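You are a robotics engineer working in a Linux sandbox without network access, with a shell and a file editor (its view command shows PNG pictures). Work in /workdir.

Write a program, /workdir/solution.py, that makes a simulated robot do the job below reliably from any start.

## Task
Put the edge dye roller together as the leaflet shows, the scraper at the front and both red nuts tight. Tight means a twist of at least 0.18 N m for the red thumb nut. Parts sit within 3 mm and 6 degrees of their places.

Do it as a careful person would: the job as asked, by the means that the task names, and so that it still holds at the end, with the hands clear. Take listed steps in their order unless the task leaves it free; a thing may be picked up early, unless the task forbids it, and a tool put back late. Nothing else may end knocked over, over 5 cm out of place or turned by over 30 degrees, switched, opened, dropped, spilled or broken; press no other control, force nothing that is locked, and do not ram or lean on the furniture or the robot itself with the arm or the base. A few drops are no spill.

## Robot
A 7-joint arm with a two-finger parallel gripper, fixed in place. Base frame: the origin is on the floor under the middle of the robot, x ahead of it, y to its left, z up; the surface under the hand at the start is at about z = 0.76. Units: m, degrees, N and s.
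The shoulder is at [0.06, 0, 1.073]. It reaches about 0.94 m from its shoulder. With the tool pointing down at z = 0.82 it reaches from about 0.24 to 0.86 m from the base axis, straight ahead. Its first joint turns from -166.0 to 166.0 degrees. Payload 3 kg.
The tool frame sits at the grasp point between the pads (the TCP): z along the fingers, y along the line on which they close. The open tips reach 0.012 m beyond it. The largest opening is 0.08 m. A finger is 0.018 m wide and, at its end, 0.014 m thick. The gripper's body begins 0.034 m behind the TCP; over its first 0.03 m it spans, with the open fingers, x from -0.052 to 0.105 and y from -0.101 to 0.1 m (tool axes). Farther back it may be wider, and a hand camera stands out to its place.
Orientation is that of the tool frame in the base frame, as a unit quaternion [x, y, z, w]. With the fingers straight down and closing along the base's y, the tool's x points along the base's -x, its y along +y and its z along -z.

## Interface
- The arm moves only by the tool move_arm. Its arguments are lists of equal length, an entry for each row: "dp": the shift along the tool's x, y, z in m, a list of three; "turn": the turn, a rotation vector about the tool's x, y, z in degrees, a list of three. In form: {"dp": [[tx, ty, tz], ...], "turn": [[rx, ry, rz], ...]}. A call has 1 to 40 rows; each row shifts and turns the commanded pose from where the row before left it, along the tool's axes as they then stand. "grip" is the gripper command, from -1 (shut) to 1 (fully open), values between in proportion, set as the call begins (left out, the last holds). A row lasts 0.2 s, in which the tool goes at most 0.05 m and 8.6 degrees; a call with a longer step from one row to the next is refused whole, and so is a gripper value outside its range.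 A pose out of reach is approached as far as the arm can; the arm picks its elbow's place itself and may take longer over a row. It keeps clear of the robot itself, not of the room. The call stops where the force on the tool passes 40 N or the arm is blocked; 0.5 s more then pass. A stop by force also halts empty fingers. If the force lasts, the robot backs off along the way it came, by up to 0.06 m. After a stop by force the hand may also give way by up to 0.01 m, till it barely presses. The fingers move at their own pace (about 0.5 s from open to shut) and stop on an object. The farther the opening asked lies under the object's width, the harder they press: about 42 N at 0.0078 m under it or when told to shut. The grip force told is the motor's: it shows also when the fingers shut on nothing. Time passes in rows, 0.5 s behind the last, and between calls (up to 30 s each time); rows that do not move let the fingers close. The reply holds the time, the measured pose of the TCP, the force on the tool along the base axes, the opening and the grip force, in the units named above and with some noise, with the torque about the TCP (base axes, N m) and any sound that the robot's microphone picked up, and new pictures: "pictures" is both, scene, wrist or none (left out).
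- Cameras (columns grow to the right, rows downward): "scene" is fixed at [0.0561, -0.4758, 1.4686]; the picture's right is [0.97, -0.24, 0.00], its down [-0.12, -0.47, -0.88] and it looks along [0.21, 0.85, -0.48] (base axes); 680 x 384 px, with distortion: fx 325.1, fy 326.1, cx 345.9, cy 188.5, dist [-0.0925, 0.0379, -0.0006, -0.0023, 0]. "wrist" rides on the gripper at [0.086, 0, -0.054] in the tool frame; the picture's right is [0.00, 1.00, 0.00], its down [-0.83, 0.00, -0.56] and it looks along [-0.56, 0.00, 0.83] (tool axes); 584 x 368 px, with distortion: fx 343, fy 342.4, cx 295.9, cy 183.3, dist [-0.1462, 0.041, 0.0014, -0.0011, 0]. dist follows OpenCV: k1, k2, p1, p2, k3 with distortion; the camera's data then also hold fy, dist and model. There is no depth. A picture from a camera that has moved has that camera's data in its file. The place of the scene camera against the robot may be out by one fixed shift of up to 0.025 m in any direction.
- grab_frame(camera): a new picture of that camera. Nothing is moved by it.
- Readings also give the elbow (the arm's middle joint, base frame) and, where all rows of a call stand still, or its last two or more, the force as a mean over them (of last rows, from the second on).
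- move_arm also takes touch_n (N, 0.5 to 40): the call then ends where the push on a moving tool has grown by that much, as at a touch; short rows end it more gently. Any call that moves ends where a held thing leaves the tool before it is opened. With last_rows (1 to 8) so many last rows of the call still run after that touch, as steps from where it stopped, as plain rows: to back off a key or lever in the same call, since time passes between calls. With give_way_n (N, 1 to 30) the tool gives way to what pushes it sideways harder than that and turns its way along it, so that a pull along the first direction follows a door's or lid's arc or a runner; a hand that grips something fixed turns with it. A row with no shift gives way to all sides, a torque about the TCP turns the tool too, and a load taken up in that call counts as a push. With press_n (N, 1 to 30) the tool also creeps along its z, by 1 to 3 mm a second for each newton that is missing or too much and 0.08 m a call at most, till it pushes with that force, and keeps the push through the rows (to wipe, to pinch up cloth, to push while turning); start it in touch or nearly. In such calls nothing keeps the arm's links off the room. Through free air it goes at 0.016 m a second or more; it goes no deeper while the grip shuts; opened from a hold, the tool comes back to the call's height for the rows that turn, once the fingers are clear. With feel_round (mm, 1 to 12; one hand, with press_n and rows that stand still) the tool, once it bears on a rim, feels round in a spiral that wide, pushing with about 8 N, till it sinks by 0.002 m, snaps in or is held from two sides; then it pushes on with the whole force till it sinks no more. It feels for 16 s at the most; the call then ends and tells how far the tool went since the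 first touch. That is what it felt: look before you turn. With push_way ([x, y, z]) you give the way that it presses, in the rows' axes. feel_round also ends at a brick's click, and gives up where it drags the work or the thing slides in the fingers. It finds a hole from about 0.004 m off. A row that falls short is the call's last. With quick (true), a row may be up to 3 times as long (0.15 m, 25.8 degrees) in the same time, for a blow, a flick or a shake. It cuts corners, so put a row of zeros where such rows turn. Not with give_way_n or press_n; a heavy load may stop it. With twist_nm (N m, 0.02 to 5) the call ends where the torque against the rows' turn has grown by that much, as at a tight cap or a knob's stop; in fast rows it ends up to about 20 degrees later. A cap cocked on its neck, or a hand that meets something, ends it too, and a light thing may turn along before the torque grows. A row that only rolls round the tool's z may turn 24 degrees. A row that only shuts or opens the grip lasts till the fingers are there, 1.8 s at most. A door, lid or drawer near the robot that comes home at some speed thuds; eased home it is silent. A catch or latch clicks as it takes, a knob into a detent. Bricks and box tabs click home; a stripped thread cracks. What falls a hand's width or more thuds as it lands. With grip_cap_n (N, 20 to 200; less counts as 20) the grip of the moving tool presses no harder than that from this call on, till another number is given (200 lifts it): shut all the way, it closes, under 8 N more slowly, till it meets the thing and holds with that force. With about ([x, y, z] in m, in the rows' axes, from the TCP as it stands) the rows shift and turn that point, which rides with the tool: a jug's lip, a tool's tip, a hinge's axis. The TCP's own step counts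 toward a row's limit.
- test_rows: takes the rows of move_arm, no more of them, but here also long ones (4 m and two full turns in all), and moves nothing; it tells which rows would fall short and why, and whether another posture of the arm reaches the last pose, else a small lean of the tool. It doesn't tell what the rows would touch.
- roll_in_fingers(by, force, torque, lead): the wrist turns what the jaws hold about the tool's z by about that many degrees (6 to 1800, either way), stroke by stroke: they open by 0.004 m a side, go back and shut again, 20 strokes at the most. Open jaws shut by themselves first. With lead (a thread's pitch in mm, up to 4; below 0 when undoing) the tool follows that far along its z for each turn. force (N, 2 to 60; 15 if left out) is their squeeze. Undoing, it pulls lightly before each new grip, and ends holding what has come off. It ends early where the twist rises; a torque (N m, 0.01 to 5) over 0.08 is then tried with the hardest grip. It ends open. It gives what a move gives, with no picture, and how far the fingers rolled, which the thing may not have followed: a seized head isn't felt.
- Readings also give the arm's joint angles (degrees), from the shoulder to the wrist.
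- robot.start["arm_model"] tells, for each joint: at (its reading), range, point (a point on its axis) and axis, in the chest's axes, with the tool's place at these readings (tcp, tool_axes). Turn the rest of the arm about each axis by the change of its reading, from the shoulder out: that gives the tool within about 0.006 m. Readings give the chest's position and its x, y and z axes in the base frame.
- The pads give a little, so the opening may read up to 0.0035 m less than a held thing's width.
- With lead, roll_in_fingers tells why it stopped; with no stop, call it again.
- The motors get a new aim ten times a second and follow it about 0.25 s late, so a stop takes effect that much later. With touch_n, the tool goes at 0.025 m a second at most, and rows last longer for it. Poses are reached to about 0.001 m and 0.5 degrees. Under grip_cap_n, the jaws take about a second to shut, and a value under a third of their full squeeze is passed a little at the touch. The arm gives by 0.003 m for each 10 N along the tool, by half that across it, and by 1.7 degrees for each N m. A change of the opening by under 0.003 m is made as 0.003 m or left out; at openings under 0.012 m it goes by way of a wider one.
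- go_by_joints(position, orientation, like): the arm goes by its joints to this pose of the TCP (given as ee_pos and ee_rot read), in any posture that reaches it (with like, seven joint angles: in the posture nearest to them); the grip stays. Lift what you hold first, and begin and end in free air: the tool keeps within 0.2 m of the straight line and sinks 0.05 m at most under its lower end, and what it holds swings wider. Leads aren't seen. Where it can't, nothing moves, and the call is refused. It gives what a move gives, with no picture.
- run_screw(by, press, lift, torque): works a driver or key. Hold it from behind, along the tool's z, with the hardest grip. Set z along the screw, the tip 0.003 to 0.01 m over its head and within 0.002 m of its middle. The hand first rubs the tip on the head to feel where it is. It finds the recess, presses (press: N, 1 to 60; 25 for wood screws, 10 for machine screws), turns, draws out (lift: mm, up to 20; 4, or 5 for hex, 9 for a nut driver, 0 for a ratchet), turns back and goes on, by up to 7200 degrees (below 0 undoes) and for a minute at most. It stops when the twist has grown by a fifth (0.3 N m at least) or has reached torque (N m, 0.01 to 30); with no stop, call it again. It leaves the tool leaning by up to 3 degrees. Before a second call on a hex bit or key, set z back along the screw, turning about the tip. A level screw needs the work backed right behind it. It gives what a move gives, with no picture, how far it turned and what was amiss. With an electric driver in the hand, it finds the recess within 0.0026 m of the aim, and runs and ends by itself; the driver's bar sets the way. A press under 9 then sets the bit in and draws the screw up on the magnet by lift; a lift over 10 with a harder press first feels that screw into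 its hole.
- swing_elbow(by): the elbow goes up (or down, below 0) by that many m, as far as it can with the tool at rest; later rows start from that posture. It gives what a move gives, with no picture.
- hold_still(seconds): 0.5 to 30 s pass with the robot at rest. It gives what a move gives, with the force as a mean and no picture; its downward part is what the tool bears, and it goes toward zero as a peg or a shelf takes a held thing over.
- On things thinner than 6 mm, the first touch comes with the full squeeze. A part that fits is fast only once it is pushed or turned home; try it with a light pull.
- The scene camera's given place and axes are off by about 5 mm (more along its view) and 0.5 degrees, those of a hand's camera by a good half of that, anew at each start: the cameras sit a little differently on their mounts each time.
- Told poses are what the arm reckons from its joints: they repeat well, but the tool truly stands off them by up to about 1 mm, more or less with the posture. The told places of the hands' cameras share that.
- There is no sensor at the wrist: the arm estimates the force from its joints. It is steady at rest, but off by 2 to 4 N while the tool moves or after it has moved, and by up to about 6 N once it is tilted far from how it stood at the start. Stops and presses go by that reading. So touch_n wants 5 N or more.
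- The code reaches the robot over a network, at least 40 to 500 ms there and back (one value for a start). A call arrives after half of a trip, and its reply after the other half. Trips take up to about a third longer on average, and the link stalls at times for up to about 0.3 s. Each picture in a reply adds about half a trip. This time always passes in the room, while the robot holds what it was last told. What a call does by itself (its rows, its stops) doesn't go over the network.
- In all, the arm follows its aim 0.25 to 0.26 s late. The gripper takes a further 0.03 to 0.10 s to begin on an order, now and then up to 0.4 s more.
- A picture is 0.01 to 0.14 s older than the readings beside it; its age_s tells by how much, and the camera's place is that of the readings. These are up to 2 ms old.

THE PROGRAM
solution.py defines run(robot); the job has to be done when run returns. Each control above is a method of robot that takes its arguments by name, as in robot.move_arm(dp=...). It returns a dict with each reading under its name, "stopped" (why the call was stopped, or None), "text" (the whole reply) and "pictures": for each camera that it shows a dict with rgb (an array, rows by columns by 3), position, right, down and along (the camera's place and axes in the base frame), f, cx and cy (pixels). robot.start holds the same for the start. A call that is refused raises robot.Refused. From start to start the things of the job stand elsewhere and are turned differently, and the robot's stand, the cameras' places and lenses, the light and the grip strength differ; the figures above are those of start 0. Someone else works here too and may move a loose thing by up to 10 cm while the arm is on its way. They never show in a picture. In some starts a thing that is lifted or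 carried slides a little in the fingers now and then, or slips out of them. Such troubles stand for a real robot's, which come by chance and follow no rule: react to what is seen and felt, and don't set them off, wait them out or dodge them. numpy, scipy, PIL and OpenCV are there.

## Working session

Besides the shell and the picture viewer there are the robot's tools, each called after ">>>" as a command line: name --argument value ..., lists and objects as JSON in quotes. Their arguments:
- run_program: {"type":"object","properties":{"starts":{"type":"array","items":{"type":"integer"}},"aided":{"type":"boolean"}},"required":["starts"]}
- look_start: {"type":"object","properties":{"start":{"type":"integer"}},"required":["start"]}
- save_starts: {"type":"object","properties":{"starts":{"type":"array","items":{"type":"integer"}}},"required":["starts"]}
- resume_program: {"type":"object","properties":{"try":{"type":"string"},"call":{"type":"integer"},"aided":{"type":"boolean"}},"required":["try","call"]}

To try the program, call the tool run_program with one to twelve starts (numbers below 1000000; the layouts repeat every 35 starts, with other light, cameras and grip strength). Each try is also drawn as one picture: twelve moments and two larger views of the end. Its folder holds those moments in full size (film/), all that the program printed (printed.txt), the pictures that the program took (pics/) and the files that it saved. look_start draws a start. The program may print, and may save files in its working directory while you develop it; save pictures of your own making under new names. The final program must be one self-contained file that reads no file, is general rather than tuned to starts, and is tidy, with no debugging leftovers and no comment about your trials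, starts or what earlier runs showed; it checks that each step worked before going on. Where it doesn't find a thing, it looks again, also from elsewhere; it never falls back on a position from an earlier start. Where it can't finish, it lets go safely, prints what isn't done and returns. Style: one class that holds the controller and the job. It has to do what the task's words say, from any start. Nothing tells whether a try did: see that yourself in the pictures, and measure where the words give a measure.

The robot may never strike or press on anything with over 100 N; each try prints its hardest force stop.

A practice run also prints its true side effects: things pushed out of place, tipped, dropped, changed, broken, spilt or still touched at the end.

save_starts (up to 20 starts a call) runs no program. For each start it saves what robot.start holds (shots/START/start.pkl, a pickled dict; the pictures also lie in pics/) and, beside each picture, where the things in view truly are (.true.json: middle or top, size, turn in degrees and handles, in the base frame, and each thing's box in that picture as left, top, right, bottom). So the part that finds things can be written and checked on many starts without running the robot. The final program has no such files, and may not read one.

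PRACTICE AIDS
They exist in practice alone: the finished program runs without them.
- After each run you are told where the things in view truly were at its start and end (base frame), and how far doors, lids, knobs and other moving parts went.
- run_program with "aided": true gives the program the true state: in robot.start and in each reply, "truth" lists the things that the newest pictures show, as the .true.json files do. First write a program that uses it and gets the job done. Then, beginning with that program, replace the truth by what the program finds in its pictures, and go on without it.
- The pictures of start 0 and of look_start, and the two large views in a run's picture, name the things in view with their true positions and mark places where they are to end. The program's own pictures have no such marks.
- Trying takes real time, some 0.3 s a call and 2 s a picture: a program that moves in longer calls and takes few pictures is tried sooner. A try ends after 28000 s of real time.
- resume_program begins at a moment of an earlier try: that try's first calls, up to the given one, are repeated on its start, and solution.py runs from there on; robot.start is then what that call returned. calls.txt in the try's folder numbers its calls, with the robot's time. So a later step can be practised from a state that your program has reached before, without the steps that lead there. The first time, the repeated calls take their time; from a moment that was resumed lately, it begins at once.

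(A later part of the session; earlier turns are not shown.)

```bash
cd /workdir; cat src/c_vision.py src/d_search.py
```

```text
# ---------------------------------------------------------------- pictures

def make_view(picture, hand=()):
    """A picture freed of its lens distortion, with its camera's pose and the hand that shows in it."""
    rows, columns = picture["rgb"].shape[:2]
    focus, margin = picture["f"], np.array([40, 24])
    centre = np.array([picture["cx"], picture["cy"]])
    lens = np.array([[focus, 0, centre[0]], [0, picture.get("fy", focus), centre[1]], [0, 0, 1]])
    plain = np.array([[focus, 0, centre[0] + margin[0]], [0, focus, centre[1] + margin[1]], [0, 0, 1]])
    size = (int(columns + 2 * margin[0]), int(rows + 2 * margin[1]))
    u, v = cv2.initUndistortRectifyMap(lens, np.array(picture.get("dist", np.zeros(5)), float), None,
                                       plain, size, cv2.CV_32FC1)
    rgb = cv2.remap(picture["rgb"].astype(np.float32), u, v, cv2.INTER_CUBIC, borderMode=cv2.BORDER_REPLICATE)
    rgb = np.clip(rgb, 0, 255)
    told = shift(*1000 * np.asarray(picture["position"]))
    told[:3, :3] = Rotation.from_matrix(np.c_[picture["right"], picture["down"], picture["along"]]).as_matrix()
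    valid = (u > 3) & (u < columns - 4) & (v > 3) & (v < rows - 4)
    return Record(rgb=rgb, tone=cv2.GaussianBlur(16 * np.sqrt(rgb + 8), (0, 0), 0.6), focus=focus,
                  weight=valid.astype(np.float32), centre=centre + margin, told=told, pose=told, hand=hand)


def project(view, points):
    local = (points - view.pose[:3, 3]) @ view.pose[:3, :3]
    return view.centre + view.focus * local[..., :2] / np.maximum(local[..., 2:], 1.0)


def sample(image, pixels):
    """The image at pixels of any array shape; zero outside it."""
    flat = np.clip(pixels.reshape(-1, 2), -9, 9999).astype(np.float32)
    padded = np.vstack([flat, np.zeros((1024 - len(flat) % 1024, 2), np.float32)]).reshape(-1, 1024, 2)
    values = cv2.remap(image, padded, None, cv2.INTER_LINEAR)
    return values.reshape(-1, *image.shape[2:])[:len(flat)].reshape(*pixels.shape[:-1], *image.shape[2:])


def in_sight(view, points, bodies):
    """Which of the points lie in the picture with no body and no finger before them."""
    seen = sample(view.weight, project(view, points)) > 0.25
    eye = view.pose[:3, 3]
    for body, grow in [(b, -0.25) for b in bodies] + [(b, 1.0) for b in view.hand]:
        back = inverse(body.pose)
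        local, local_eye = place(back, points), place(back, eye)
        ray, to_middle = local_eye - local, body.form.middle - local
        share = np.clip((to_middle * ray).sum(1) / (ray * ray).sum(1), 0, 1)
        near = seen & (np.linalg.norm(to_middle - share[:, None] * ray, axis=1) < body.form.radius + 2)
        if near.any():
            seen[near] = ~blocked(body.form.solids, local[near], local_eye, grow)
    return seen


def visible_edges(view, body, others):
    points, ways, facing = outline(body.form, place(inverse(body.pose), view.pose[:3, 3]))
    world = place(body.pose, points)
    across = np.linalg.norm(np.cross(unit(world - view.pose[:3, 3]), ways @ body.pose[:3, :3].T), axis=1)
    seen = in_sight(view, world, [body, *others]) & (across > 0.25)
    return points[seen], ways[seen], facing[seen] == 2


def match_edges(view, body, others, reach):
    """For each visible edge point, the steps in the picture within so many pixels across that edge."""
    points, ways, crease = visible_edges(view, body, others)
    pixels = project(view, place(body.pose, points))
    along = unit(project(view, place(body.pose, points + 0.5 * ways)) - pixels)
    normals = along[:, ::-1] * (-1, 1)
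    steps = np.arange(-reach - 1.5, reach + 1.6, 0.5)
    grid = pixels[:, None] + steps[:, None] * normals[:, None]
    lanes = [sample(view.tone, grid + side * along[:, None]) for side in (-1.2, 0, 1.2)]
    profile = sum(lanes) / 3
    slope = np.linalg.norm(profile[:, 2:] - profile[:, :-2], axis=2)
    askew = np.linalg.norm(lanes[2] - lanes[0], axis=2)[:, 2:-2] / 2.4
    before, peak, after = slope[:, :-2], slope[:, 1:-1], slope[:, 2:]
    where = steps[2:-2] + 0.25 * (before - after) / np.minimum(before - 2 * peak + after, -1e-6)
    strength = np.clip(peak - 1.5 * askew - 2.0, 0, None) * ((peak >= before) & (peak > after))
    best = np.argsort(-strength, axis=1)[:, :5]
    strength = np.take_along_axis(strength, best, 1)
    hue_step = np.take_along_axis(np.log((profile[:, 4:] + 1) / (profile[:, :-4] + 1)).std(2), best, 1) * crease[:, None]
    weights = strength / (strength + 8) * np.exp(-np.square(hue_step / 0.08))
    return Record(view=view, body=body, points=points, normals=normals, weights=weights, worth=1 - 0.5 * crease,
                  lines=(pixels * normals).sum(1)[:, None] + np.take_along_axis(where, best, 1))


def edge_errors(match, blur):
    """How far each edge point is from its likely step, the trust in that, and the pull of a shift on it."""
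    view = match.view
    world = place(match.body.pose, match.points)
    pixels = project(view, world)
    gaps = match.lines - (pixels * match.normals).sum(1)[:, None]
    odds = match.weights * np.exp(-0.5 * np.minimum((gaps / blur) ** 2, 60))
    total = odds.sum(1) + 1e-12
    depth = (world - view.pose[:3, 3]) @ view.pose[:3, 2]
    pull = np.c_[view.focus * match.normals, -((pixels - view.centre) * match.normals).sum(1)]
    return (odds * gaps).sum(1) / total, total / (total + 0.2), pull / depth[:, None] @ view.pose[:3, :3].T, world


def prior(pose, sigmas, axes=np.eye(3)):
    """A belief that a body is near a pose: three shifts and three turns along the given axes."""
    both = np.kron(np.eye(2), axes[:3, :3])
    return pose, both @ np.diag(1 / np.square(sigmas)) @ both.T


def fit(beliefs, views, others=(), reaches=(6, 3, 2), mount=None):
    """Move the bodies, and the camera on its mount if one is given, till their edges lie on the pictures'."""
    bodies = [body for body, _ in beliefs]
    size = 6 * len(bodies) + 6
    for reach in reaches:
        matches = [(k, match_edges(view, body, [b for b in [*bodies, *others] if b is not body], reach))
                   for view in views for k, body in enumerate(bodies)]
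        for blur in np.geomspace(0.6 * reach, max(0.22 * reach, 0.5), 5):
            normal, right = np.zeros((size, size)), np.zeros(size)
            for k, match in matches:
                error, trust, pull, world = edge_errors(match, blur)
                rows = np.zeros((len(error), size))
                lever = np.radians(np.cross(world - match.body.pose[:3, 3], pull))
                rows[:, 6 * k:6 * k + 6] = np.c_[pull, lever]
                if mount is not None:
                    camera, axes = match.view.pose, match.view.told[:3, :3]
                    rows[:, -6:] = -np.c_[pull @ axes, np.radians(np.cross(world - camera[:3, 3], pull)) @ axes]
                weighted = rows.T * trust / (1.0 + blur * blur)
                normal += weighted @ rows
                right += weighted @ error
            blocks = [(belief, body.pose) for body, belief in beliefs]
            blocks.append((prior(np.eye(4), (3, 3, 3, 0.4, 0.4, 0.4)), np.eye(4) if mount is None else mount))
            for k, ((expected, firmness), pose) in enumerate(blocks):
                normal[6 * k:6 * k + 6, 6 * k:6 * k + 6] += firmness
                right[6 * k:6 * k + 6] += firmness @ offset(pose, expected)
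            step = np.linalg.solve(normal, right).reshape(-1, 6)
            for body, change in zip(bodies, step):
                body.pose = nudged(body.pose, change)
            if mount is not None:
                mount = nudged(mount, step[-1])
                for view in views:
                    view.pose = view.told @ mount
    return mount


def edge_share(body, views, others=(), blur=0.8):
    """How well the pictures bear out the body's visible edges, from 0 to 1, and how many of these there are."""
    matches = [match_edges(view, body, others, 2) for view in views]
    count = sum(match.worth.sum() for match in matches) + 5
    return sum(edge_errors(match, blur)[1] @ match.worth for match in matches) / count, count


def best_fit(form, starts, sigmas, views, others, axes=np.eye(3), reaches=(8, 5, 3, 2, 2)):
    """Fit a shape from each start, given as a pose and a handicap: the best result's edge share and pose.

    The first start may be right as it is, so it is also tried with a short reach."""
    trials = []
    for (pose, handicap), steps in [(starts[0], (3, 2, 2))] + [(start, reaches) for start in starts]:
        body = Record(form=form, pose=pose)
        fit([(body, prior(pose, sigmas, axes))], views, others, steps)
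        share, count = edge_share(body, views, others)
        trials.append(((share - handicap - CHANCE) * count, share, body.pose))
    return max(trials, key=lambda trial: trial[0])[1:]


def hues(rgb):
    red, green, blue = np.moveaxis(rgb + 4, -1, 0)
    return np.log(np.stack([red / green, blue / green, (red + green + blue) / 765], -1))


def wood_colour(view, base):
    """The colour of the board in this picture, against which all others are judged."""
    spots = place(base, [(x, y, 0) for x in range(-300, 301, 6) for y in range(-128, 70, 6)])
    colours = hues(sample(view.rgb, project(view, spots[in_sight(view, spots, [])])))
    colours = colours[likeness(colours - USUAL_WOOD, WOOD) > 0.5]
    return np.median(colours, 0) if len(colours) > 40 else USUAL_WOOD


def likeness(colours, ranges):
    low, high = np.transpose(ranges)
    inside = np.minimum(colours - low, high - colours) / (0.05, 0.05, 0.2)
    return np.clip(0.5 + inside, 0, 1).prod(-1).astype(np.float32)


def colour_map(view, ranges):
    return likeness(hues(cv2.GaussianBlur(view.rgb, (0, 0), 0.8)) - view.wood, ranges) * view.weight


def muted(view, known):
    """The view with little weight on the edges of the known bodies."""
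    weight = view.weight.copy()
    for body in known:
        points = visible_edges(view, body, [other for other in known if other is not body])[0]
        for pixel in np.round(project(view, place(body.pose, points))).astype(int):
            cv2.circle(weight, pixel.tolist(), 2, 0.3, -1)
    return Record(**dict(vars(view), weight=weight))


def grain_map(view, blur):
    """The direction of the picture's edges as a doubled angle, spread over a few pixels."""
    du, dv = (cv2.Sobel(view.tone, cv2.CV_32F, *order, scale=0.25) for order in ((1, 0), (0, 1)))
    uu, vv, uv = (du * du).sum(2), (dv * dv).sum(2), (du * dv).sum(2)
    grain = np.dstack([vv - uu, -2 * uv]) / (uu + vv + 300)[..., None]
    return cv2.GaussianBlur(grain * view.weight[..., None], (0, 0), blur)


def thinned(points, count):
    return points[np.random.default_rng(0).permutation(len(points))[:count]]


def lying_poses(form, rest, spots):
    """The poses of a part put down on the spots: on the board, on the bench, or leaning from one to the other."""
    poses = np.tile(rest, (len(spots), 1, 1))
    poses[:, :2, 3] += spots
    skin_points = place(rest, form.skin)
    foot = skin_points[skin_points[:, 2] < 2]
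    beyond = abs(spots - BOARD[:2]) - BOARD[3:5]
    for k, side in product((0, 1), SIDES):
        out, over = side * np.eye(3)[k], beyond[:, k]
        here = (beyond.argmax(1) == k) & (side * (spots[:, k] - BOARD[k]) > 0) & (over > 0)
        leaning = here & (over < (-foot @ out).max()) & ((foot @ out).max() > 15)
        poses[here & ~leaning, 2, 3] += BENCH_TOP
        for gap in np.unique(over[leaning]):
            tilt = np.degrees(np.arcsin(-BENCH_TOP / (gap + (foot @ out).max())))
            rows = leaning & (over == gap)
            poses[rows] = spin_about(out * (side * BOARD[k] + BOARD[3 + k]), np.cross(Z, out), tilt) @ poses[rows]
    return poses


def over_views(views, poses, form, others, score):
    """The geometric mean of a score over those views in which each pose is in sight, less where these are few."""
    total, count, middles = np.ones(len(poses)), np.zeros(len(poses)), place_all(poses, form.middle[None])[:, 0]
    for k, view in enumerate(views):
        seen = in_sight(view, middles + form.radius / 2 * unit(view.pose[:3, 3] - middles), others)
        if seen.any():
            total[seen] *= np.maximum(score(k, view, poses[seen]), 0.01)
            count[seen] += 1
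    return total ** (1 / np.maximum(count, 1)) * 1.3 * count / (count + 1)


def scorers(kind, views, others, blur=1.8):
    """Two ways to score poses of a kind of part: by its colour, and by its outline as well."""
    form = kind.form
    colours = [colour_map(view, kind.colour) for view in views]
    grains = [grain_map(view, blur) for view in views]
    ring = np.array([(np.cos(a), np.sin(a)) for a in np.arange(0, 6.28, np.pi / 6)])

    def by_colour(poses, inside=thinned(kind.coloured, 24)):
        return over_views(views, poses, form, others,
                          lambda k, view, some: sample(colours[k], project(view, place_all(some, inside))).mean(1))

    def by_outline(poses):
        eyes = [place(inverse(poses[0]), poses[0, :3, 3] + 1e3 * Z + 400 * way) for way in (X, Y, -X, -Y)]
        edges, ways, _ = outline(form, np.mean(eyes, 0) + 1)
        faces = np.vstack([form.faces, np.tile(poses[0, 2, :3], (len(edges) - len(form.faces), 2, 1))])
        picked = thinned(np.arange(len(edges)), 160)
        picked = picked[~np.all([blocked(form.solids, edges[picked], eye, -0.25) for eye in eyes], 0)][:80]
        edges, ways, faces = edges[picked], ways[picked], faces[picked]

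        def score(k, view, some):
            toward = np.einsum("nji,nj->ni", some[:, :3, :3], view.pose[:3, 3] - some[:, :3, 3]) - form.middle
            facing = (np.einsum("mfi,ni->nmf", faces, toward) > 0).any(2)
            pixels = project(view, place_all(some, edges))
            u, v = unit(project(view, place_all(some, edges + ways)) - pixels).transpose(2, 0, 1)
            match = dot(sample(grains[k], pixels), np.dstack([u * u - v * v, 2 * u * v]))
            around = np.take_along_axis(pixels, (pixels @ ring.T).argmax(1)[..., None], 1) + 5 * ring
            return dot(match, facing) / (facing.sum(1) + 1) * (1 - sample(colours[k], around).mean(1))

        return over_views(views, poses, form, others, score)

    return by_colour, by_outline


def likeliest(form, batches, by_colour, by_outline, count, per_place, per_batch):
    """The best poses out of batches that each share about one orientation, none too like a better one."""
    found = []
    for poses in batches:
        tint = by_colour(poses)
        good = np.argsort(-tint)[:20 * per_batch]
        poses, tint = poses[good[tint[good] > 0.25]], tint[good[tint[good] > 0.25]]
        if len(poses):
            score = tint * by_outline(poses)
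            found += [(score[i], poses[i]) for i in np.argsort(-score)[:per_batch]]
    found.sort(key=lambda entry: -entry[0])
    best, likeness_limit = np.zeros((0, 4, 4)), 1 + 2 * np.cos(np.radians(max(10, 80 / per_place)))
    for score, pose in found:
        if len(best) == count or score < max(0.015, 0.25 * found[0][0]):
            break
        rivals = best[np.linalg.norm((best - pose) @ np.r_[form.middle, 1], axis=1) < 20]
        if len(rivals) < per_place and ((rivals * pose)[:, :3, :3].sum((1, 2)) < likeness_limit).all():
            best = np.concatenate([best, [pose]])
    return list(best)


def lying_guesses(kind, rest, period, views, board, spots):
    """The likeliest poses of a part that rests in one way somewhere on the spots."""
    by_colour, by_outline = scorers(kind, views, [])
    spots = spots[by_colour(board @ lying_poses(kind.form, rest, spots)) > 0.08]
    batches = (board @ lying_poses(kind.form, spin(Z, yaw) @ rest, spots) for yaw in np.arange(0, period, 7.5))
    return likeliest(kind.form, batches, by_colour, by_outline, 16, 2, 130) if len(spots) else []


def posed(form, turns, middles):
    poses = np.tile(np.eye(4), (len(middles), 1, 1))
    poses[:, :3, :3] = turns
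    poses[:, :3, 3] = middles - poses[:, :3, :3] @ form.middle
    return poses


def relief(board, bodies):
    """A quick measure of how high points are above the board and all that stands on it."""
    cell, half, back = 2.5, 200, inverse(board)
    y, x = cell * np.mgrid[-half:half + 1, -half:half + 1]
    tops = np.where((abs(x - BOARD[0]) < BOARD[3]) & (abs(y - BOARD[1]) < BOARD[4]), 0, BENCH_TOP).astype(np.float32)
    points = place(back, np.vstack([place(body.pose, body.form.core) for body in bodies]))
    cells = np.clip(np.round(points[:, 1::-1] / cell), -half, half).astype(int) + half
    np.maximum.at(tops, tuple(cells.T), points[:, 2] + 2)
    tops = cv2.morphologyEx(tops, cv2.MORPH_CLOSE, np.ones((3, 3)))

    def above(world):
        local = place(back, world)
        return local[..., 2] - sample(tops, local[..., :2] / cell + half)

    return above


def tumbled_guesses(kind, views, board, spots, others):
    """The likeliest poses of a part that may lie in any way, on anything: drawn where its colour shows, then refined."""
    form, dice, above = kind.form, np.random.default_rng(0), relief(board, others)
    views = [muted(view, others + [Record(form=BOARD_FORM, pose=board)]) for view in views]
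    points = np.array([(x, y, z) for x, y in spots[::2] for z in range(-6, 100, 4)])
    points = place(board, points[distance(ROOM.solids, points) > 2])
    ball = form.middle + Rotation.random(24, 0).apply(np.resize(thinned(kind.coloured, 24), (24, 3)) - form.middle)
    odds = scorers(kind, views, others)[0](posed(form, np.eye(3), points), ball) ** 3 + 1e-9
    odds *= abs(above(points) - form.radius / 2) < form.radius / 2 + 20
    points = dice.choice(points, 20000, p=odds / odds.sum())
    turns = Rotation.random(max(300, 2400 // len(kind.twins)), 0).as_matrix()
    batches = (posed(form, turn, dice.choice(points, 1000)) for turn in turns)
    probes = thinned(form.core, 40)

    def supported(poses):
        heights = above(place_all(poses, probes))
        return poses[((heights < -3).mean(1) < 0.15) & (heights.min(1) < 10)]

    for blur, count in ((4, 400), (3.3, 100), (2.7, 40), (2.2, 20), (1.8, 14)):
        guesses = likeliest(form, map(supported, batches), *scorers(kind, views, others, blur), count, count // 3, 4)
        jolts = np.vstack([np.zeros(6), dice.normal(0, blur, (400, 6))])
        batches = [posed(form, Rotation.from_rotvec(1.3 * jolts[:, 3:], degrees=True).as_matrix() @ pose[:3, :3],
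                         place(pose, form.middle) + jolts[:, :3]) for pose in guesses]
    return guesses


def quality(kind, pose, views, others):
    """How well the pictures bear out a part at this pose, by edges and by colour."""
    inside = place(pose, thinned(kind.coloured, 60))
    colours = [hues(sample(view.rgb, project(view, inside[in_sight(view, inside, others)]))) - view.wood for view in views]
    tints = likeness(np.vstack(colours), kind.colour)
    share = edge_share(Record(form=kind.form, pose=pose), views, others, 1.1)[0]
    return share * min(1.0, 1.5 * tints.sum() / (len(tints) + 3))


def rough_base(view, bench):
    """Where a green slab lies in the middle of a long wooden board, facing the robot: (score, pose)."""
    green, wood = colour_map(view, GREEN), colour_map(view, WOOD)
    spots = np.array(list(product(np.arange(-1000, 1000, 8.0), np.arange(-1000, 1000, 8.0), [bench + 20])))
    spots = spots[(abs(np.hypot(*spots[:, :2].T) - 650) < 350) & (sample(green, project(view, spots)) > 0.5)]
    slab = np.array([(x, y, 8) for x in (-64, -32, 0, 32, 64) for y in (-44, -15, 15, 44)])
    rim = np.array([(x * s, y, -11) for s in SIDES for x in (92, 140, 190, 240, 285) for y in (-115, -70, -20, 30, 58)])
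    rim = np.vstack([rim, [(x, y, -11) for x in (-50, 0, 50) for y in (-115, -85)]])
    best = (0.0, None)
    for yaw in range(0, 360, 5):
        turn = spin(Z, yaw)
        here = spots[spots @ turn[:3, 1] > 0]
        if len(here):
            score = sample(green, project(view, here[:, None] + place(turn, slab))).mean(1) ** 2
            score *= sample(wood, project(view, here[:, None] + place(turn, rim))).mean(1)
            if score.max() > best[0]:
                best = (score.max(), shift(*here[score.argmax()] - 11 * Z) @ turn)
    return best
```

```bash
cd /workdir; cat src/e_robot.py src/f_find.py
```

```text
# ---------------------------------------------------------------- the controller and the job

class Mishap(Exception):
    """A step did not go as planned."""


class DyeRollerJob:
    """Finds the kit on its board and puts it together in the leaflet's order."""

    def __init__(self, robot):
        self.robot = robot
        self.read(robot.start)
        model = robot.start["arm_model"]
        joints = 1000 * (np.array(model["point"]) + robot.start.get("chest position", CHEST))
        tip = 1000 * (np.array(model["tcp"]) + robot.start.get("chest position", CHEST))
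        self.shoulder = joints[1]
        self.upper_arm, self.forearm = (np.linalg.norm(joints[3] - joints[k]) for k in (1, 5))
        self.forearm_dip = angle_between(joints[5] - joints[3], np.array(model["axis"][4]))
        self.hand_length = (tip - joints[5]) @ model["axis"][6]
        self.wrist_offset = np.linalg.norm(np.cross(tip - joints[5], model["axis"][6]))
        self.roll_range = model["range"][6]
        self.camera_on_tool = inverse(self.tool) @ make_view(robot.start["pictures"]["wrist"]).told
        self.camera_samples = 1
        self.mount = np.eye(4)
        self.board = None
        self.base = None
        self.fixtures = []
        self.parts = []
        self.held = None
        self.at_work = None
        self.shunned = []

    # ------------------------------------------------------------ moving

    def read(self, reply):
        self.reply = reply
        self.tool = shift(*1000 * np.array(reply["ee_pos"]))
        self.tool[:3, :3] = Rotation.from_quat(reply["ee_rot"]).as_matrix()
        self.width = 1000 * reply["gripper_width"]
        self.force = np.array(reply["wrist_force"])
        return reply["stopped"]

    def posture(self, tool):
        """Spare reach in mm, the last joint's angle, and how far the wrist's joints are from their limits."""
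        down = tool[..., :3, 2]
        link = flange = tool[..., :3, 3] - self.hand_length * down - self.shoulder
        for _ in range(4):
            out = unit(link - dot(link, down)[..., None] * down)
            wrist = flange - self.wrist_offset * out
            span = np.linalg.norm(wrist, axis=-1)
            bend = np.arccos(np.minimum(1, (self.forearm ** 2 + span ** 2 - self.upper_arm ** 2) / (2 * self.forearm * span)))
            dip, side = bend[..., None] + np.radians(self.forearm_dip), unit(np.cross(Z, wrist))
            link = unit(np.cos(dip) * wrist + np.sin(dip) * np.cross(side, wrist))
        low, high = self.roll_range
        middle = (low + high) / 2
        roll = middle + wrap(np.degrees(np.arctan2(dot(out, tool[..., :3, 1]), -dot(out, tool[..., :3, 0]))) - middle)
        pitch, swivel = angle_between(link, down), angle_between(np.cross(out, down), side)
        free = np.min([roll - low, high - roll, pitch - 5, 170 - pitch, 135 - swivel, (span - 300) / 3], 0)
        return self.upper_arm + self.forearm - span, roll, free

    def reaches(self, tool, spare=2.5, free=10):
        posture = self.posture(tool)
        return (posture[0] >= spare) & (posture[2] >= free)

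    def drawn_in(self, tool):
        """The pose, brought as much nearer as the arm's length asks."""
        return shift(*1.1 * min(0, self.posture(tool)[0] - 2) * unit((tool[:3, 3] - self.shoulder) * (1, 1, 0))) @ tool

    def glide(self, start, end, step=45.0):
        """Poses along a straight line, rolling the way round that the last joint allows."""
        tilt = swing(start, end[:3, 2])
        twist = turn_of(inverse(spin(tilt, 1) @ start) @ end)[2]
        bearings = [np.degrees(np.arctan2(*(pose[:3, 3] - self.shoulder)[1::-1])) for pose in (start, end)]
        expected = self.posture(end)[1] - self.posture(start)[1] - wrap(bearings[1] - bearings[0])
        twist += 360 * round((expected - twist) / 360)
        way = end[:3, 3] - start[:3, 3]
        count = int(np.ceil(max(np.linalg.norm(way) / step, np.hypot(np.linalg.norm(tilt), twist) / 8.2, 1)))
        return [nudged(start, t * np.r_[way, tilt]) @ spin(Z, t * twist) for t in np.arange(1, count + 1) / count]

    def follow(self, poses, **options):
        """Run the tool through the poses; tell why it stopped, if it did."""
        before = self.tool
        for first in range(0, len(poses), 40):
            steps = []
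            for pose in poses[first:first + 40]:
                steps.append(inverse(before) @ pose)
                before = pose
            stopped = self.read(self.robot.move_arm(dp=[(s[:3, 3] / 1000).tolist() for s in steps],
                                                    turn=[turn_of(s).tolist() for s in steps], **options))
            if stopped:
                log("   stopped:", stopped[:110], self.force)
            if self.held and not self.grips(self.held.grasp):
                raise Mishap(f"the {self.held.kind.name} slipped out of the fingers")
            if stopped:
                return stopped
        return None

    def go(self, target, step=45.0, **options):
        return self.follow(self.glide(self.tool, target, step), **options)

    def settle(self, target, within=0.3, tries=5):
        """Work the tool through its joints' dead band onto the target."""
        for _ in range(tries):
            error = offset(self.tool, target)
            if np.linalg.norm(error[:3]) < within and np.linalg.norm(error[3:]) < 1.2 * within:
                break
            self.follow([nudged(self.tool, 0.7 * error), nudged(self.tool, 0.7 * error)])

    def set_fingers(self, width, **options):
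        width = min(width, 80)
        for _ in range(2):
            self.follow([self.tool], grip=float(width / 40 - 1), **options)
            if width <= 0 or abs(self.width - width) < 3.5:
                break

    def grips(self, grasp):
        return max(grasp.width - 4.5, 0.7) < self.width < grasp.width + 2.5

    def others(self, part):
        return [self.base] + [other for other in self.parts if other is not part]

    def loose(self, but=None):
        return [part for part in self.parts if part.seat is None and part is not but]

    def obstacles(self, *but):
        return [body for body in self.fixtures + self.others(None) if all(body is not other for other in but)]

    def room_along(self, poses, width, *but, enough=16.0):
        """The least clearance of the hand, and of what it holds, over the poses."""
        points = hand_skin(width)
        if self.held:
            points = np.vstack([points, place(self.held.in_hand, self.held.form.skin)])
        bodies = self.obstacles(self.held, *but)
        for pose in poses:
            enough = clearance(place(pose, points), bodies, enough)
        return enough

    def route(self, target):
        """A clear way to the target: over the top, if need be with the hand upright or by way of the board's front."""
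        if self.board is None:
            return self.glide(self.tool, target)
        room = self.room_along([target], self.width)
        needed = self.room_along([self.tool], self.width, enough=room) - 2
        free = min(9, self.posture(self.tool)[2], self.posture(target)[2]) - 2
        for detour, height in product(range(3 * (room > 0)), (60, 85, 110, 140, 170, 200) if self.held else (140, 180)):
            level = self.board[2, 3] + height
            up, over = (self.drawn_in(raised(pose, max(0, level - pose[2, 3]))) for pose in (self.tool, target))
            turning = [nudged(pose, np.r_[(detour - 1) * (self.on_board(0, -90, height) - pose[:3, 3]), swing(pose, -Z)])
                       for pose in (up, over) if detour]
            poses = [self.tool]
            for stop in (up, *turning, over, target):
                if np.linalg.norm(offset(poses[-1], stop)) > 0.05 or stop is target:
                    poses += self.glide(poses[-1], stop, 20.0 if self.held else 35.0)
            if self.reaches(np.array(poses[1:]), -1, free).all() and self.room_along(poses, self.width) >= needed:
                return poses[1:]
        return None

    def travel(self, target, poses=None):
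        poses = poses or self.route(target)
        if poses is None:
            raise Mishap("no clear way for the hand")
        stopped = self.follow(poses)
        if stopped or np.linalg.norm(offset(self.tool, target)) > 8:
            raise Mishap(f"the hand did not get there ({stopped})")

    # ------------------------------------------------------------ looking

    def snap(self):
        """A picture from the hand's camera, taken at rest."""
        self.follow([self.tool], pictures="wrist")
        view = make_view(self.reply["pictures"]["wrist"])
        self.camera_samples += 1
        self.camera_on_tool = nudged(self.camera_on_tool,
                                     offset(self.camera_on_tool, inverse(self.tool) @ view.told) / self.camera_samples)
        view.pose = view.told @ self.mount
        view.tool = view.told @ inverse(self.camera_on_tool)
        view.hand = [fingers_at(view.tool, self.width)]
        view.wood = USUAL_WOOD if self.board is None else wood_colour(view, self.board)
        return view

    def look_at(self, target, span, toward=-Z, along=None):
        """A picture of the target from about that far and that direction, its long side along a given line."""
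        outward = unit((target - self.shoulder) * (1, 1, 0))
        roll_now = self.posture(self.tool)[1]
        options = []
        for farther, lean, roll in product((0, 70, 140), (0, 10, 20, 30, 45), range(0, 360, 15)):
            axis = unit(unit(toward) + np.tan(np.radians(lean)) * outward)
            camera = shift(*target - (span + farther) * axis)
            right = unit(np.cross(axis, outward))
            camera[:3, :3] = np.c_[right, np.cross(axis, right), axis]
            camera = camera @ spin(Z, roll)
            tool = camera @ inverse(self.camera_on_tool)
            spare, roll_then, free = self.posture(tool)
            if spare > 10 and free > 18:
                askew = 0 if along is None else 90 - abs(90 - angle_between(camera[:3, 0], along))
                sideways = abs(tool[2, 1]) * 15
                options.append((farther + lean + 0.6 * angle_between(tool[:3, 2], -Z) + 0.5 * askew + sideways
                                + 0.03 * abs(roll_then - roll_now), tool))
        for _, tool in sorted(options, key=lambda option: option[0]):
            poses = (self.board is None or self.room_along([tool], self.width) >= 15) and self.route(tool)
            if poses:
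                self.travel(tool, poses)
                return self.snap()
        raise Mishap("no place to look from")

    def on_board(self, x, y, z):
        return place(self.board, (x, y, z))

    def set_board(self, pose):
        self.board = pose
        self.fixtures = [Record(form=form, pose=pose) for form in (HOLDERS, ROOM)]

    def set_base(self, pose):
        """Take a new measure of the base's place, for the seated parts too."""
        self.base = Record(form=BASE, pose=levelled(pose))
        for part in self.parts:
            if part.seat is not None:
                part.pose = self.base.pose @ part.seat

    def find_base(self):
        """Find the base in the first pictures, or else by looking round, and measure it."""
        views = [make_view(picture) for picture in self.robot.start["pictures"].values()]
        for heading in (30, -10, 70, -50, 110, -90, None):
            for view in views:
                view.wood = USUAL_WOOD
            score, rough = max((rough_base(view, BENCH_HEIGHT) for view in views), key=lambda found: found[0])
            if score > 0.3 and self.measure_base(rough):
                return
            if heading is not None:
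                self.go(shift(0, 0, max(0, 1120 - self.tool[2, 3])) @ self.tool)
                self.travel(spin(Z, heading) @ shift(500, 0, 1120) @ spin(Y, 174))
                views = [self.snap(), make_view(self.robot.grab_frame(camera="scene")["pictures"]["scene"])]
        raise Mishap("the base was not found")

    def measure_base(self, rough):
        """Fit the base, and with it the camera's true place on the hand, in pictures from several sides."""
        view = self.look_at(rough[:3, 3], 420, -Z + 0.3 * rough[:3, 1], rough[:3, 0])
        score, rough = rough_base(view, BENCH_HEIGHT)
        if score < 0.3:
            return False
        view.wood = wood_colour(view, rough)
        spots = np.array(list(product(np.arange(-27.0, 28, 3), repeat=2)))
        starts = [(pose, 0) for pose in lying_guesses(BASE_KIND, *resting(BASE), [view], rough, spots)
                  if pose[:3, 1] @ rough[:3, 1] > 0.8]
        if not starts:
            return False
        self.set_base(best_fit(BASE, starts, (6, 6, 4, 0.2, 0.2, 4), [view], [])[1])
        self.set_board(self.base.pose)
        views = [view] + [self.look_at(self.on_board(0, 0, 30), 230, self.board[:3, :3] @ toward)
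                          for toward in ((0, 0.8, -1), (0.6, 0.2, -1), (0, 0, -1), (-0.6, 0.2, -1))]
        for reaches in ((12, 8, 5), (4, 3, 2, 2)):
            belief = prior(levelled(self.base.pose), (6, 6, 4, 0.02, 0.02, 3))
            self.mount = fit([(self.base, belief)], views, (), reaches, self.mount)
        self.set_board(levelled(self.base.pose))
        share = edge_share(self.base, views[1:])[0]
        log("base", self.base.pose[:3, 3], turn_of(self.base.pose), "mount", offset(np.eye(4), self.mount), share)
        if share < 0.4:
            self.board, self.mount = None, np.eye(4)
        return self.board is not None

    def track_base(self, view):
        """Follow the small shifts of the base, with all that sits on it; tell whether the picture shows it."""
        seated = [part for part in self.parts if part.seat is not None]
        whole = joined([BASE] + [part.form for part in seated],
                       [np.zeros(3)] + [place(part.seat, part.form.middle) - part.form.middle for part in seated])
        starts = [(self.base.pose @ shift(x, y), 0.03 * any((x, y))) for x, y in product((0, -2.5, 2.5), repeat=2)]
        share, pose = best_fit(whole, starts, (1.5, 1.5, 0.7, 0.1, 0.1, 0.5), [view], self.loose(), reaches=(4, 3, 2, 2))
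        log("  base", share, offset(self.base.pose, pose))
        if share > 0.35:
            self.set_base(pose)
        return share > 0.35

    def check_base(self):
        """Make sure of the base's place, and look for it on the board if it has been pushed away."""
        axes = self.board[:3, :3]
        if not self.track_base(self.look_at(place(self.base.pose, 30 * Z), 260, axes @ (0, 0.2, -1))):
            views = [self.look_at(self.on_board(70 * side, -20, 0), 330, axes @ (0, 0.15, -1), axes[:, 0]) for side in SIDES]
            starts = [(pose, 0) for pose in lying_guesses(BASE_KIND, *resting(BASE), views, self.board, SPOTS)
                      if pose[:3, 1] @ axes[:, 1] > 0.5]
            share, pose = best_fit(BASE, starts + [(self.base.pose, 0)], (6, 6, 2, 0.1, 0.1, 4), views, [])
            log("BASE SOUGHT", share, offset(self.base.pose, pose))
            if share > 0.3:
                self.set_base(pose)

    # ------------------------------------------------------------ finding the parts

    def candidates(self, kind, views, spots, thorough):
        """Groups of poses in which the pictures may show a part of this kind, the likeliest first."""
        others = self.others(None)
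        if thorough:
            seats = [raised(self.base.pose @ seat, height) for seat in kind.seats for height in (0, 7, 14, 21)]
            groups = [seats + tumbled_guesses(kind, views, self.board, spots, others)]
            sigmas, reaches = (5, 5, 5, 10, 10, 10), (8, 5, 3, 2, 2)
        else:
            groups = (lying_guesses(kind, *rest, views, self.board, spots) for rest in kind.rests)
            sigmas, reaches = (4, 4, 2, 2, 2, 4), (5, 3, 2)
        for poses in groups:
            poses = [best_fit(kind.form, [(pose, 0)], sigmas, views, others, reaches=reaches)[1] for pose in poses]
            yield sorted([Record(kind=kind, form=kind.form, pose=pose, seat=None, quality=quality(kind, pose, views, others))
                          for pose in poses], key=lambda body: -body.quality)

    def is_free(self, body):
        """Whether nothing else that is known takes up this part's place."""
        return clearance(place(body.pose, body.form.core), self.obstacles(body)) > -1.5

    def missing(self, kind):
        return len(kind.seats) - sum(part.kind is kind for part in self.parts)

    def pick_out(self, kinds, views, spots, thorough=False):
        """Add those of the missing parts that the pictures show; doubtful ones get a closer look."""
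        doubtful = []
        for kind in filter(self.missing, kinds):
            for group in self.candidates(kind, views, spots, thorough):
                for body in group:
                    if self.missing(kind) and self.is_free(body):
                        if body.quality > SURE:
                            self.parts.append(body)
                        elif body.quality > 0.5 * SURE:
                            doubtful.append(body)
                if not self.missing(kind):
                    break
        for body in sorted(doubtful, key=lambda body: -body.quality)[:4]:
            if self.missing(body.kind) and self.is_free(body) and self.inspect(body):
                self.parts.append(body)
        log("  ", [(part.kind.name[:5], np.round(offset(np.eye(4), inverse(self.board) @ part.pose)).astype(int).tolist(), round(float(part.quality), 2)) for part in self.parts if part.seat is None])

    def survey(self, *kinds):
        """Look the board over, from other places if need be, till all parts of these kinds are known."""
        axes = self.board[:3, :3]
        for y, pitch, span in ((-15, 0.15, 310), (-80, -0.1, 260), (20, 0.6, 260)):
            if any(map(self.missing, kinds)):
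                views = [self.look_at(self.on_board(x, y, 0), span, axes @ (lean, pitch, -1), axes[:, 0])
                         for x, lean in ((-270, 0.1), (-150, -0.2), (40, 0), (210, 0))]
                self.pick_out(KINDS, views, SPOTS)
                self.pick_out(kinds, views, SPOTS, thorough=True)

    def inspect(self, part):
        """Measure a loose part from near by and from two sides, which way round too; tell whether it is there."""
        middle = place(part.pose, part.form.middle)
        outward = unit((middle - self.shoulder) * (1, 1, 0))
        views = [self.look_at(middle, 190, -Z + 0.25 * outward + 0.3 * side * np.cross(Z, outward)) for side in SIDES]
        starts = [(part.pose, 0)] + [(part.pose @ spin_about(part.form.middle, axis, 180), handicap)
                                     for axis, handicap in ((Z, 0.01), (X, 0.04), (Y, 0.04))]
        pose = best_fit(part.form, starts, (4, 4, 3, 5, 5, 5), views, self.others(part))[1]
        pose = best_fit(part.form, [(pose, 0)], (3, 3, 3, 4, 4, 4), views, self.others(part), reaches=(4, 3, 2, 2))[1]
        if part.kind is THUMB_NUT:
            pose = pose @ spin(Z, np.degrees(np.arctan2(-pose[2, 0], pose[2, 1])))
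        part.quality = quality(part.kind, pose, views, self.others(part))
        log("inspect", part.kind.name, part.quality, offset(part.pose, pose))
        if part.quality > LIKELY:
            part.pose = pose
        return part.quality > LIKELY

    def seek(self, part):
        """Look for a lost part round the place where it was last."""
        last = place(inverse(self.board) @ part.pose, part.form.middle) * (1, 1, 0)
        axes, near = self.board[:3, :3], SPOTS[np.linalg.norm(SPOTS - last[:2], axis=1) < 160]
        views = [self.look_at(self.on_board(*last), 300, axes @ (*lean, -1), axes[:, 0])
                 for lean in ((-0.4, 0.1), (0, 0.45), (0.4, 0.1))]
        self.pick_out([part.kind], views, near)
        self.pick_out([part.kind], views, near, thorough=True)
```

```bash
cd /workdir; cat src/g_hands.py src/h_nuts.py
```

```text
    # ------------------------------------------------------------ planning

    def strain(self, kind, pose, tools, lift):
        """A cost for the lean of each grasp with the part at this pose; endless where the hand cannot get there."""
        lean = np.degrees(np.arccos(np.clip(-tools[:, :3, 2] @ pose[2, :3], -1, 1)))
        good, roll = lean < 56, np.zeros(len(tools))
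        floor = min(place(pose, kind.form.skin)[:, 2].min(), self.board[2, 3]) + 0.3
        good[good] = place_all(pose @ tools[good], HAND_CORNERS)[..., 2].min(1) > floor
        for above, back in ((0, APPROACH), (lift, 0), (0, 0)):
            good[good] = self.reaches(raised(pose, above) @ tools[good] @ shift(0, 0, -back))
        roll[good] = self.posture(pose @ tools[good])[1]
        return np.where(good, (lean / 15) ** 2, np.inf), roll

    def best_grasp(self, part, pose, goals, further=0.0, final=False):
        """The easiest way to take the part at this pose and set it on one of the goals, each with its further cost."""
        kind = part.kind
        lead, short = final * kind.lead, final * kind.slides_home
        costs, roll = self.strain(kind, pose, kind.tools, 50)
        for tool in self.shunned:
            costs += 12 * np.exp(-np.square(np.linalg.norm((pose @ kind.tools - tool)[:, :3, :3], axis=(1, 2)) / 0.5))
        usable = np.flatnonzero(np.isfinite(costs))
        table = []
        for goal in goals:
            more, roll_there = self.strain(kind, self.base.pose @ goal, kind.tools[usable], lead + 16)
            table.append((kind.costs + costs)[usable] + more + 0.01 * abs(roll_there - roll[usable]))
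        table = np.reshape(table, (len(goals), len(usable))) + np.reshape(further, (-1, 1))
        best, least, ways_in, patience = None, np.inf, {}, 2000
        for g, k in zip(*np.unravel_index(np.argsort(table, axis=None), table.shape)):
            cost, grasp = table[g, k], kind.grasps[usable[k]]
            if cost >= least or not patience:
                break
            if k not in ways_in:
                ways_in[k] = self.way_in(part, pose, grasp)
            room, opening = ways_in[k]
            if cost + tightness(room) < least:
                patience -= 1
                put = raised(self.base.pose @ goals[g] @ grasp.tool, short)
                cost += tightness(room) + tightness(self.room_along(
                    [put, raised(put, lead), put @ shift(0, 0, -20)], min(80, grasp.width + RELEASE), part, enough=8))
                if cost < least:
                    least = cost
                    best = Record(cost=cost, grasp=grasp, goal=goals[g], opening=opening,
                                  lead=lead, short=short, final=final)
        return best

    def way_in(self, part, pose, grasp):
        """The room that the fingers have on their way round the part at this pose, and the opening that gives most."""
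        itself = Record(form=part.form, pose=np.eye(4))
        best = (0, 0)
        tools = np.array([grasp.tool @ shift(0, 0, -back) for back in (0, 15, APPROACH)])
        if self.room_along([pose @ grasp.tool], grasp.width, part, enough=0) < 0:
            return best
        for slack in (18, 12, 7):
            width = min(80, max(13, grasp.width + slack))
            if (width - grasp.width) / 2 > best[0]:
                room = clearance(place_all(tools[:2], hand_skin(width)).reshape(-1, 3), [itself], 8)
                if room > max(1.5, best[0]):
                    best = max(best, (self.room_along(pose @ tools, width, part, enough=room), width))
        return best

    def parking(self, part, rests, perches=()):
        """Poses in the base's frame in which a part can be set down in these ways on free parts of the board."""
        radius = part.form.radius
        spots = place(self.board, list(product(np.arange(-260.0, 261, 10), np.arange(radius - 130, 70 - radius, 10), [8])))
        bodies = self.others(part) + self.fixtures[:1]
        room = np.min([distance(body.form.solids, place(inverse(body.pose), spots)) for body in bodies], 0) - radius
        merit = np.minimum(room, 45) - 0.06 * np.linalg.norm(spots - self.shoulder, axis=1)
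        poses = []
        for _ in range(4):
            spot = spots[merit.argmax()]
            merit[np.linalg.norm(spots - spot, axis=1) < 80] = -np.inf
            poses += [shift(*spot - 8 * Z) @ spin(Z, yaw) @ rest for rest, period in rests for yaw in range(0, period, 30)]
        poses = [pose for pose in poses if clearance(place(pose, part.form.skin), self.fixtures[:1]) > 8]
        poses += [self.board @ pose for pose in perches]
        return [inverse(self.base.pose) @ pose for pose in poses if clearance(place(pose, part.form.skin), bodies[:-1]) > 8]

    def way_home(self, part, goal):
        """Points on a part as it comes down to its goal."""
        return np.vstack([place(raised(self.base.pose @ goal, height), part.form.skin) for height in range(0, 61, 15)])

    def next_move(self, part, goals):
        """A move that takes the part to its seat, or else to a parking place from which fewer moves lead there."""
        best, further, twins = None, 0.0, part.kind.twins
        if clearance(self.way_home(part, goals[0]), self.loose(part)) < 1:
            return None
        untried = self.parking(part, part.kind.rests, part.kind.perches)
        for moves in (1, 2, 3):
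            plan = self.best_grasp(part, part.pose, goals, further, moves == 1)
            best = plan if plan and (best is None or plan.cost < best.cost) else best
            if moves == 3 or best and best.cost < 45 * moves:
                break
            onward = [self.best_grasp(part, self.base.pose @ pose, goals, further, moves == 1) for pose in untried]
            goals = [pose @ twin for pose, plan in zip(untried, onward) if plan for twin in twins]
            further = np.repeat([plan.cost for plan in onward if plan], len(twins))
            untried = [pose for pose, plan in zip(untried, onward) if not plan]
        return best

    # ------------------------------------------------------------ taking and putting

    def take(self, part, plan):
        """Grip the part as planned and lift it clear."""
        grasp, name = plan.grasp, part.kind.name
        self.shunned.append(part.pose @ grasp.tool)
        self.set_fingers(plan.opening)
        self.travel(part.pose @ grasp.tool @ shift(0, 0, -APPROACH))
        view = self.snap()
        share, pose = best_fit(part.form, [(part.pose, 0)], (2, 2, 0.7, 0.7, 0.7, 2), [view], self.others(part))
        log("refit", name, share, quality(part.kind, pose, [view], self.others(part)), offset(part.pose, pose))
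        if share < LIKELY and quality(part.kind, pose, [view], self.others(part)) < CHANCE:
            raise Mishap(f"the {name} is not where it was")
        part.pose, part.origin, target = pose, pose, pose @ grasp.tool
        self.settle(target @ shift(0, 0, -APPROACH), 0.8)
        thin = place(pose, part.form.skin)[:, 2].max() - place(target, TIP_CORNERS)[:, 2].min() < 5
        touched = self.go(target @ shift(0, 0, -8), 4, touch_n=8) or self.go(raised(target, -3 * thin), 2, touch_n=7)
        if np.linalg.norm(offset(self.tool, target)[:3]) > 4.5:
            raise Mishap(f"the fingers met something at the {name}")
        self.settle(raised(self.tool, 0.4) if touched or thin else target, 0.5, 3)
        self.set_fingers(0)
        log("gripped", self.width, self.reply["grip_force"], self.force, offset(target, self.tool))
        if not self.grips(grasp):
            raise Mishap(f"the {name} was not gripped")
        self.held, part.in_hand, part.grasp = part, inverse(self.tool) @ part.pose, grasp
        self.lift()

    def lift(self):
        """Raise the held part clear of the others; if it sticks, leave it where it is."""
        start, name = self.tool, self.held.kind.name
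        lifts = [raised(start, height) for height in (30, 45, 60, 75)]
        if self.go(next((tool for tool in lifts if self.room_along([tool], self.width) > 3), lifts[0]), 6, touch_n=12):
            self.go(start, 4, touch_n=20)
            self.let_go()
            raise Mishap(f"the {name} sticks")

    def sight(self, plan):
        """Measure the held part and the base in one picture: the tool's pose that sets the part on its goal.

        In free air the part may have slid down or tipped in the fingers; among the others, only been pushed up."""
        part, view = self.held, self.snap()
        middle = place(part.in_hand, part.form.middle)
        gravity = -Z @ view.tool[:3, :3] * (1, 0, 1)
        in_air = (view.tool @ part.in_hand - self.base.pose @ plan.goal)[2, 3] > plan.lead + 1
        if in_air:
            moves, sigmas, reaches = product((0, 6, 12), (0, -5, 5), (0, -10, 10)), (3, 1.5, 3, 1, 4, 1), (8, 5, 3, 2, 2)
        else:
            moves, sigmas, reaches = product((0, -4, -8), [0], [0]), (0.4, 0.4, 1, 0.5, 1, 0.5), (4, 3, 2, 2)
        starts = [(view.tool @ shift(*slide * gravity + ahead * X) @ spin_about(middle, Y, tip) @ part.in_hand,
                   0.06 * any((slide, ahead, tip)) + 0.002 * abs(tip)) for slide, ahead, tip in moves]
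        share, part.pose = best_fit(part.form, starts, sigmas, [view], self.others(part), view.tool, reaches)
        log("sight", part.kind.name, share, offset(part.in_hand, inverse(view.tool) @ part.pose))
        if share > CHANCE:
            part.in_hand = inverse(view.tool) @ part.pose
        elif in_air:
            raise Mishap(f"the {part.kind.name} does not lie in the fingers as it should")
        part.pose = view.tool @ part.in_hand
        if plan.final and not self.track_base(view):
            raise Mishap("the base is not where it was")
        log("  off", offset(self.base.pose @ plan.goal, part.pose))
        return self.base.pose @ plan.goal @ inverse(part.pose) @ self.tool

    def put(self, plan):
        """Bring the held part over its goal, line it up by sight and lower it till it sits."""
        part, lead = self.held, plan.lead
        self.travel(raised(self.base.pose @ plan.goal @ inverse(part.in_hand), lead + 22))
        for _ in range(3):
            target = self.sight(plan)
            if not self.reaches(target, 0.5, 2) or self.room_along([raised(target, lead + 8)], self.width) < 0:
                break
            self.go(raised(target, lead + 16), 4)
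            self.settle(raised(target, lead + 15), 0.6)
            for height in (lead + 9, lead + 3, *np.arange(lead - 14, 10, -24), -1.5):
                target = self.sight(plan)
                if self.go(raised(target, height), 2, touch_n=7):
                    break
            for may_feel in (plan.final, plan.final, False):
                log("  lowered", offset(target, self.tool), self.force)
                if (self.tool - target)[2, 3] < 2 + plan.short:
                    return
                if may_feel:
                    self.follow([self.tool] * 2, press_n=7, feel_round=3, push_way=(-Z @ self.tool[:3, :3]).tolist())
                    target = self.sight(plan)
            self.go(raised(self.tool, lead + 20 - (self.tool - target)[2, 3]), 6)
        raise Mishap(f"the {part.kind.name} does not go into its place")

    def let_go(self):
        """Open the fingers and draw them back."""
        part, self.held = self.held, None
        if part:
            part.pose = self.tool @ part.in_hand
        self.set_fingers(max(13, (part.grasp.width if part else self.width) + RELEASE), grip_cap_n=200)
        self.go(self.tool @ shift(0, 0, -APPROACH), 8)

    def put_aside(self):
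        """Set the held part down, in the grip that it has, on a free part of the board or where it came from."""
        part, options = self.held, []
        goals = [goal @ twin for goal in self.parking(part, part.kind.rests) for twin in part.kind.twins]
        for goal in goals + [inverse(self.base.pose) @ part.origin]:
            tool = self.base.pose @ goal @ inverse(part.in_hand)
            cost = self.strain(part.kind, self.base.pose @ goal, inverse(part.in_hand)[None], 30)[0][0]
            if np.isfinite(cost) and self.room_along([raised(tool, 10)], self.width + RELEASE) > 1:
                options.append((cost + 0.01 * abs(self.posture(tool)[1] - self.posture(self.tool)[1]), tool))
        if not options:
            raise Mishap(f"no place to set the {part.kind.name} down")
        tool = min(options, key=lambda option: option[0])[1]
        self.travel(raised(tool, 30))
        self.go(raised(tool, -8), 2, touch_n=7)

    def sits(self, part, goal, views):
        """Whether the pictures show the part at its goal, and nowhere near by much better."""
        pose, others = self.base.pose @ goal, self.others(part)
        there, fitted = best_fit(part.form, [(pose, 0)], (0.5, 0.5, 0.3, 0.7, 0.7, 0.7), views, others, reaches=(4, 2, 2))
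        starts = [(raised(pose, height), 0) for height in (0, 4, 8)]
        near, part.pose = best_fit(part.form, starts, (2, 2, 3, 4, 4, 3), views, others)
        log("sits", part.kind.name, there, near, offset(pose, fitted), offset(pose, part.pose))
        return there > max(0.35, 0.8 * near) and is_close(part.form, pose, fitted)

    # ------------------------------------------------------------ tightening

    def nut_stroke(self, nut):
        """Where a long tightening stroke begins, with as little lean as will reach, and how many degrees it spans."""
        axis = self.base.pose @ shift(*nut.seat[:2, 3])
        for lean in (0, 4, -4, 8, -8, 14, -14, 22, -22, 30, -30):
            holds = [spin(Z, -angle) @ shift(0, 0, 95 + abs(lean) / 8) @ spin(Y, 180 + lean) for angle in range(0, 360, 6)]
            good = 2 * [self.reaches(axis @ hold, free=15) and self.reaches(raised(axis @ hold, 25))
                        and self.room_along([axis @ hold], NUT_OPENING, nut) > 1.5 for hold in holds]
            for count in (31, 25, 20, 15, 10):
                starts = [hold for k, hold in enumerate(holds) if all(good[k:k + count])]
                if starts:
                    log("stroke", lean, count)
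                    return min(starts, key=lambda hold: abs(self.posture(axis @ hold)[1] + 3 * count + 45)), 6 * (count - 1)
        raise Mishap("a nut is out of reach")

    def measure_nut(self, nut):
        """Look at a nut on its stud: the stud's axis, and the nut's height above the floor."""
        view = self.snap()
        self.track_base(view)
        starts = [(raised(nut.pose, step), 0) for step in (0, -2, 2)]
        share, pose = best_fit(NUT, starts, (0.7, 0.7, 2, 0.3, 0.3, 0.3), [view], self.others(nut), reaches=(6, 4, 2))
        x, y, z = (inverse(self.base.pose) @ pose)[:3, 3]
        log("  nut", share, np.array([x, y, z - PLATE_TOP, pose[2, 3]]))
        if share < 0.3:
            raise Mishap("a nut is not on its stud")
        nut.seat = shift(*nut.seat[:2, 3], z)
        return self.base.pose @ shift(x, y), pose[2, 3]

    def turn_nut(self, axis, hold, span, twist):
        """One stroke in a fresh grip, up to a twist; tell how far it went."""
        self.settle(axis @ hold, 0.4, 3)
        self.set_fingers(0, grip_cap_n=NUT_GRIP)
        if abs(self.width - 27) > 4:
            raise Mishap("a nut was not gripped")
        start = self.tool
        self.follow([axis @ shift(0, 0, -PITCH * angle / 360) @ spin(Z, -angle) @ hold
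                     for angle in np.linspace(0, span, span // 8 + 2)[1:]], twist_nm=twist)
        turned = (20 - offset(start, self.tool)[5]) % 360 - 20
        log("stroke", turned, self.width, self.reply["grip_force"], self.force, self.reply["torque"][2])
        self.set_fingers(NUT_OPENING, grip_cap_n=200)
        self.go(axis @ hold)
        return turned

    def tighten(self, nut):
        """Turn a nut down till the fingers slip on it and it withstands the test twist.

        The grip is capped so that the fingers slip at about twice the twist asked for."""
        hold, span = self.nut_stroke(nut)
        self.set_fingers(NUT_OPENING)
        self.travel(raised(self.base.pose @ shift(*nut.seat[:2, 3]) @ hold, 25))
        if self.go(self.measure_nut(nut)[0] @ hold, 4, touch_n=8):
            raise Mishap("the fingers met something at a nut")
        turned, heights = 0, []
        for _ in range(4500 // span):
            axis, height = self.measure_nut(nut)
            earlier = [then for angle, then in heights if angle < turned - 280]
            heights.append((turned, height))
            if earlier and earlier[-1] - height < 0.3 and nut.seat[2, 3] < PLATE_TOP + 2:
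                if self.turn_nut(axis, hold, 54, TWIST) < 45:
                    self.go(raised(self.tool, 25), 8)
                    return
            turned += max(self.turn_nut(axis, hold, span, 3 * TWIST), span / 2)
        raise Mishap("a nut does not come tight")
```

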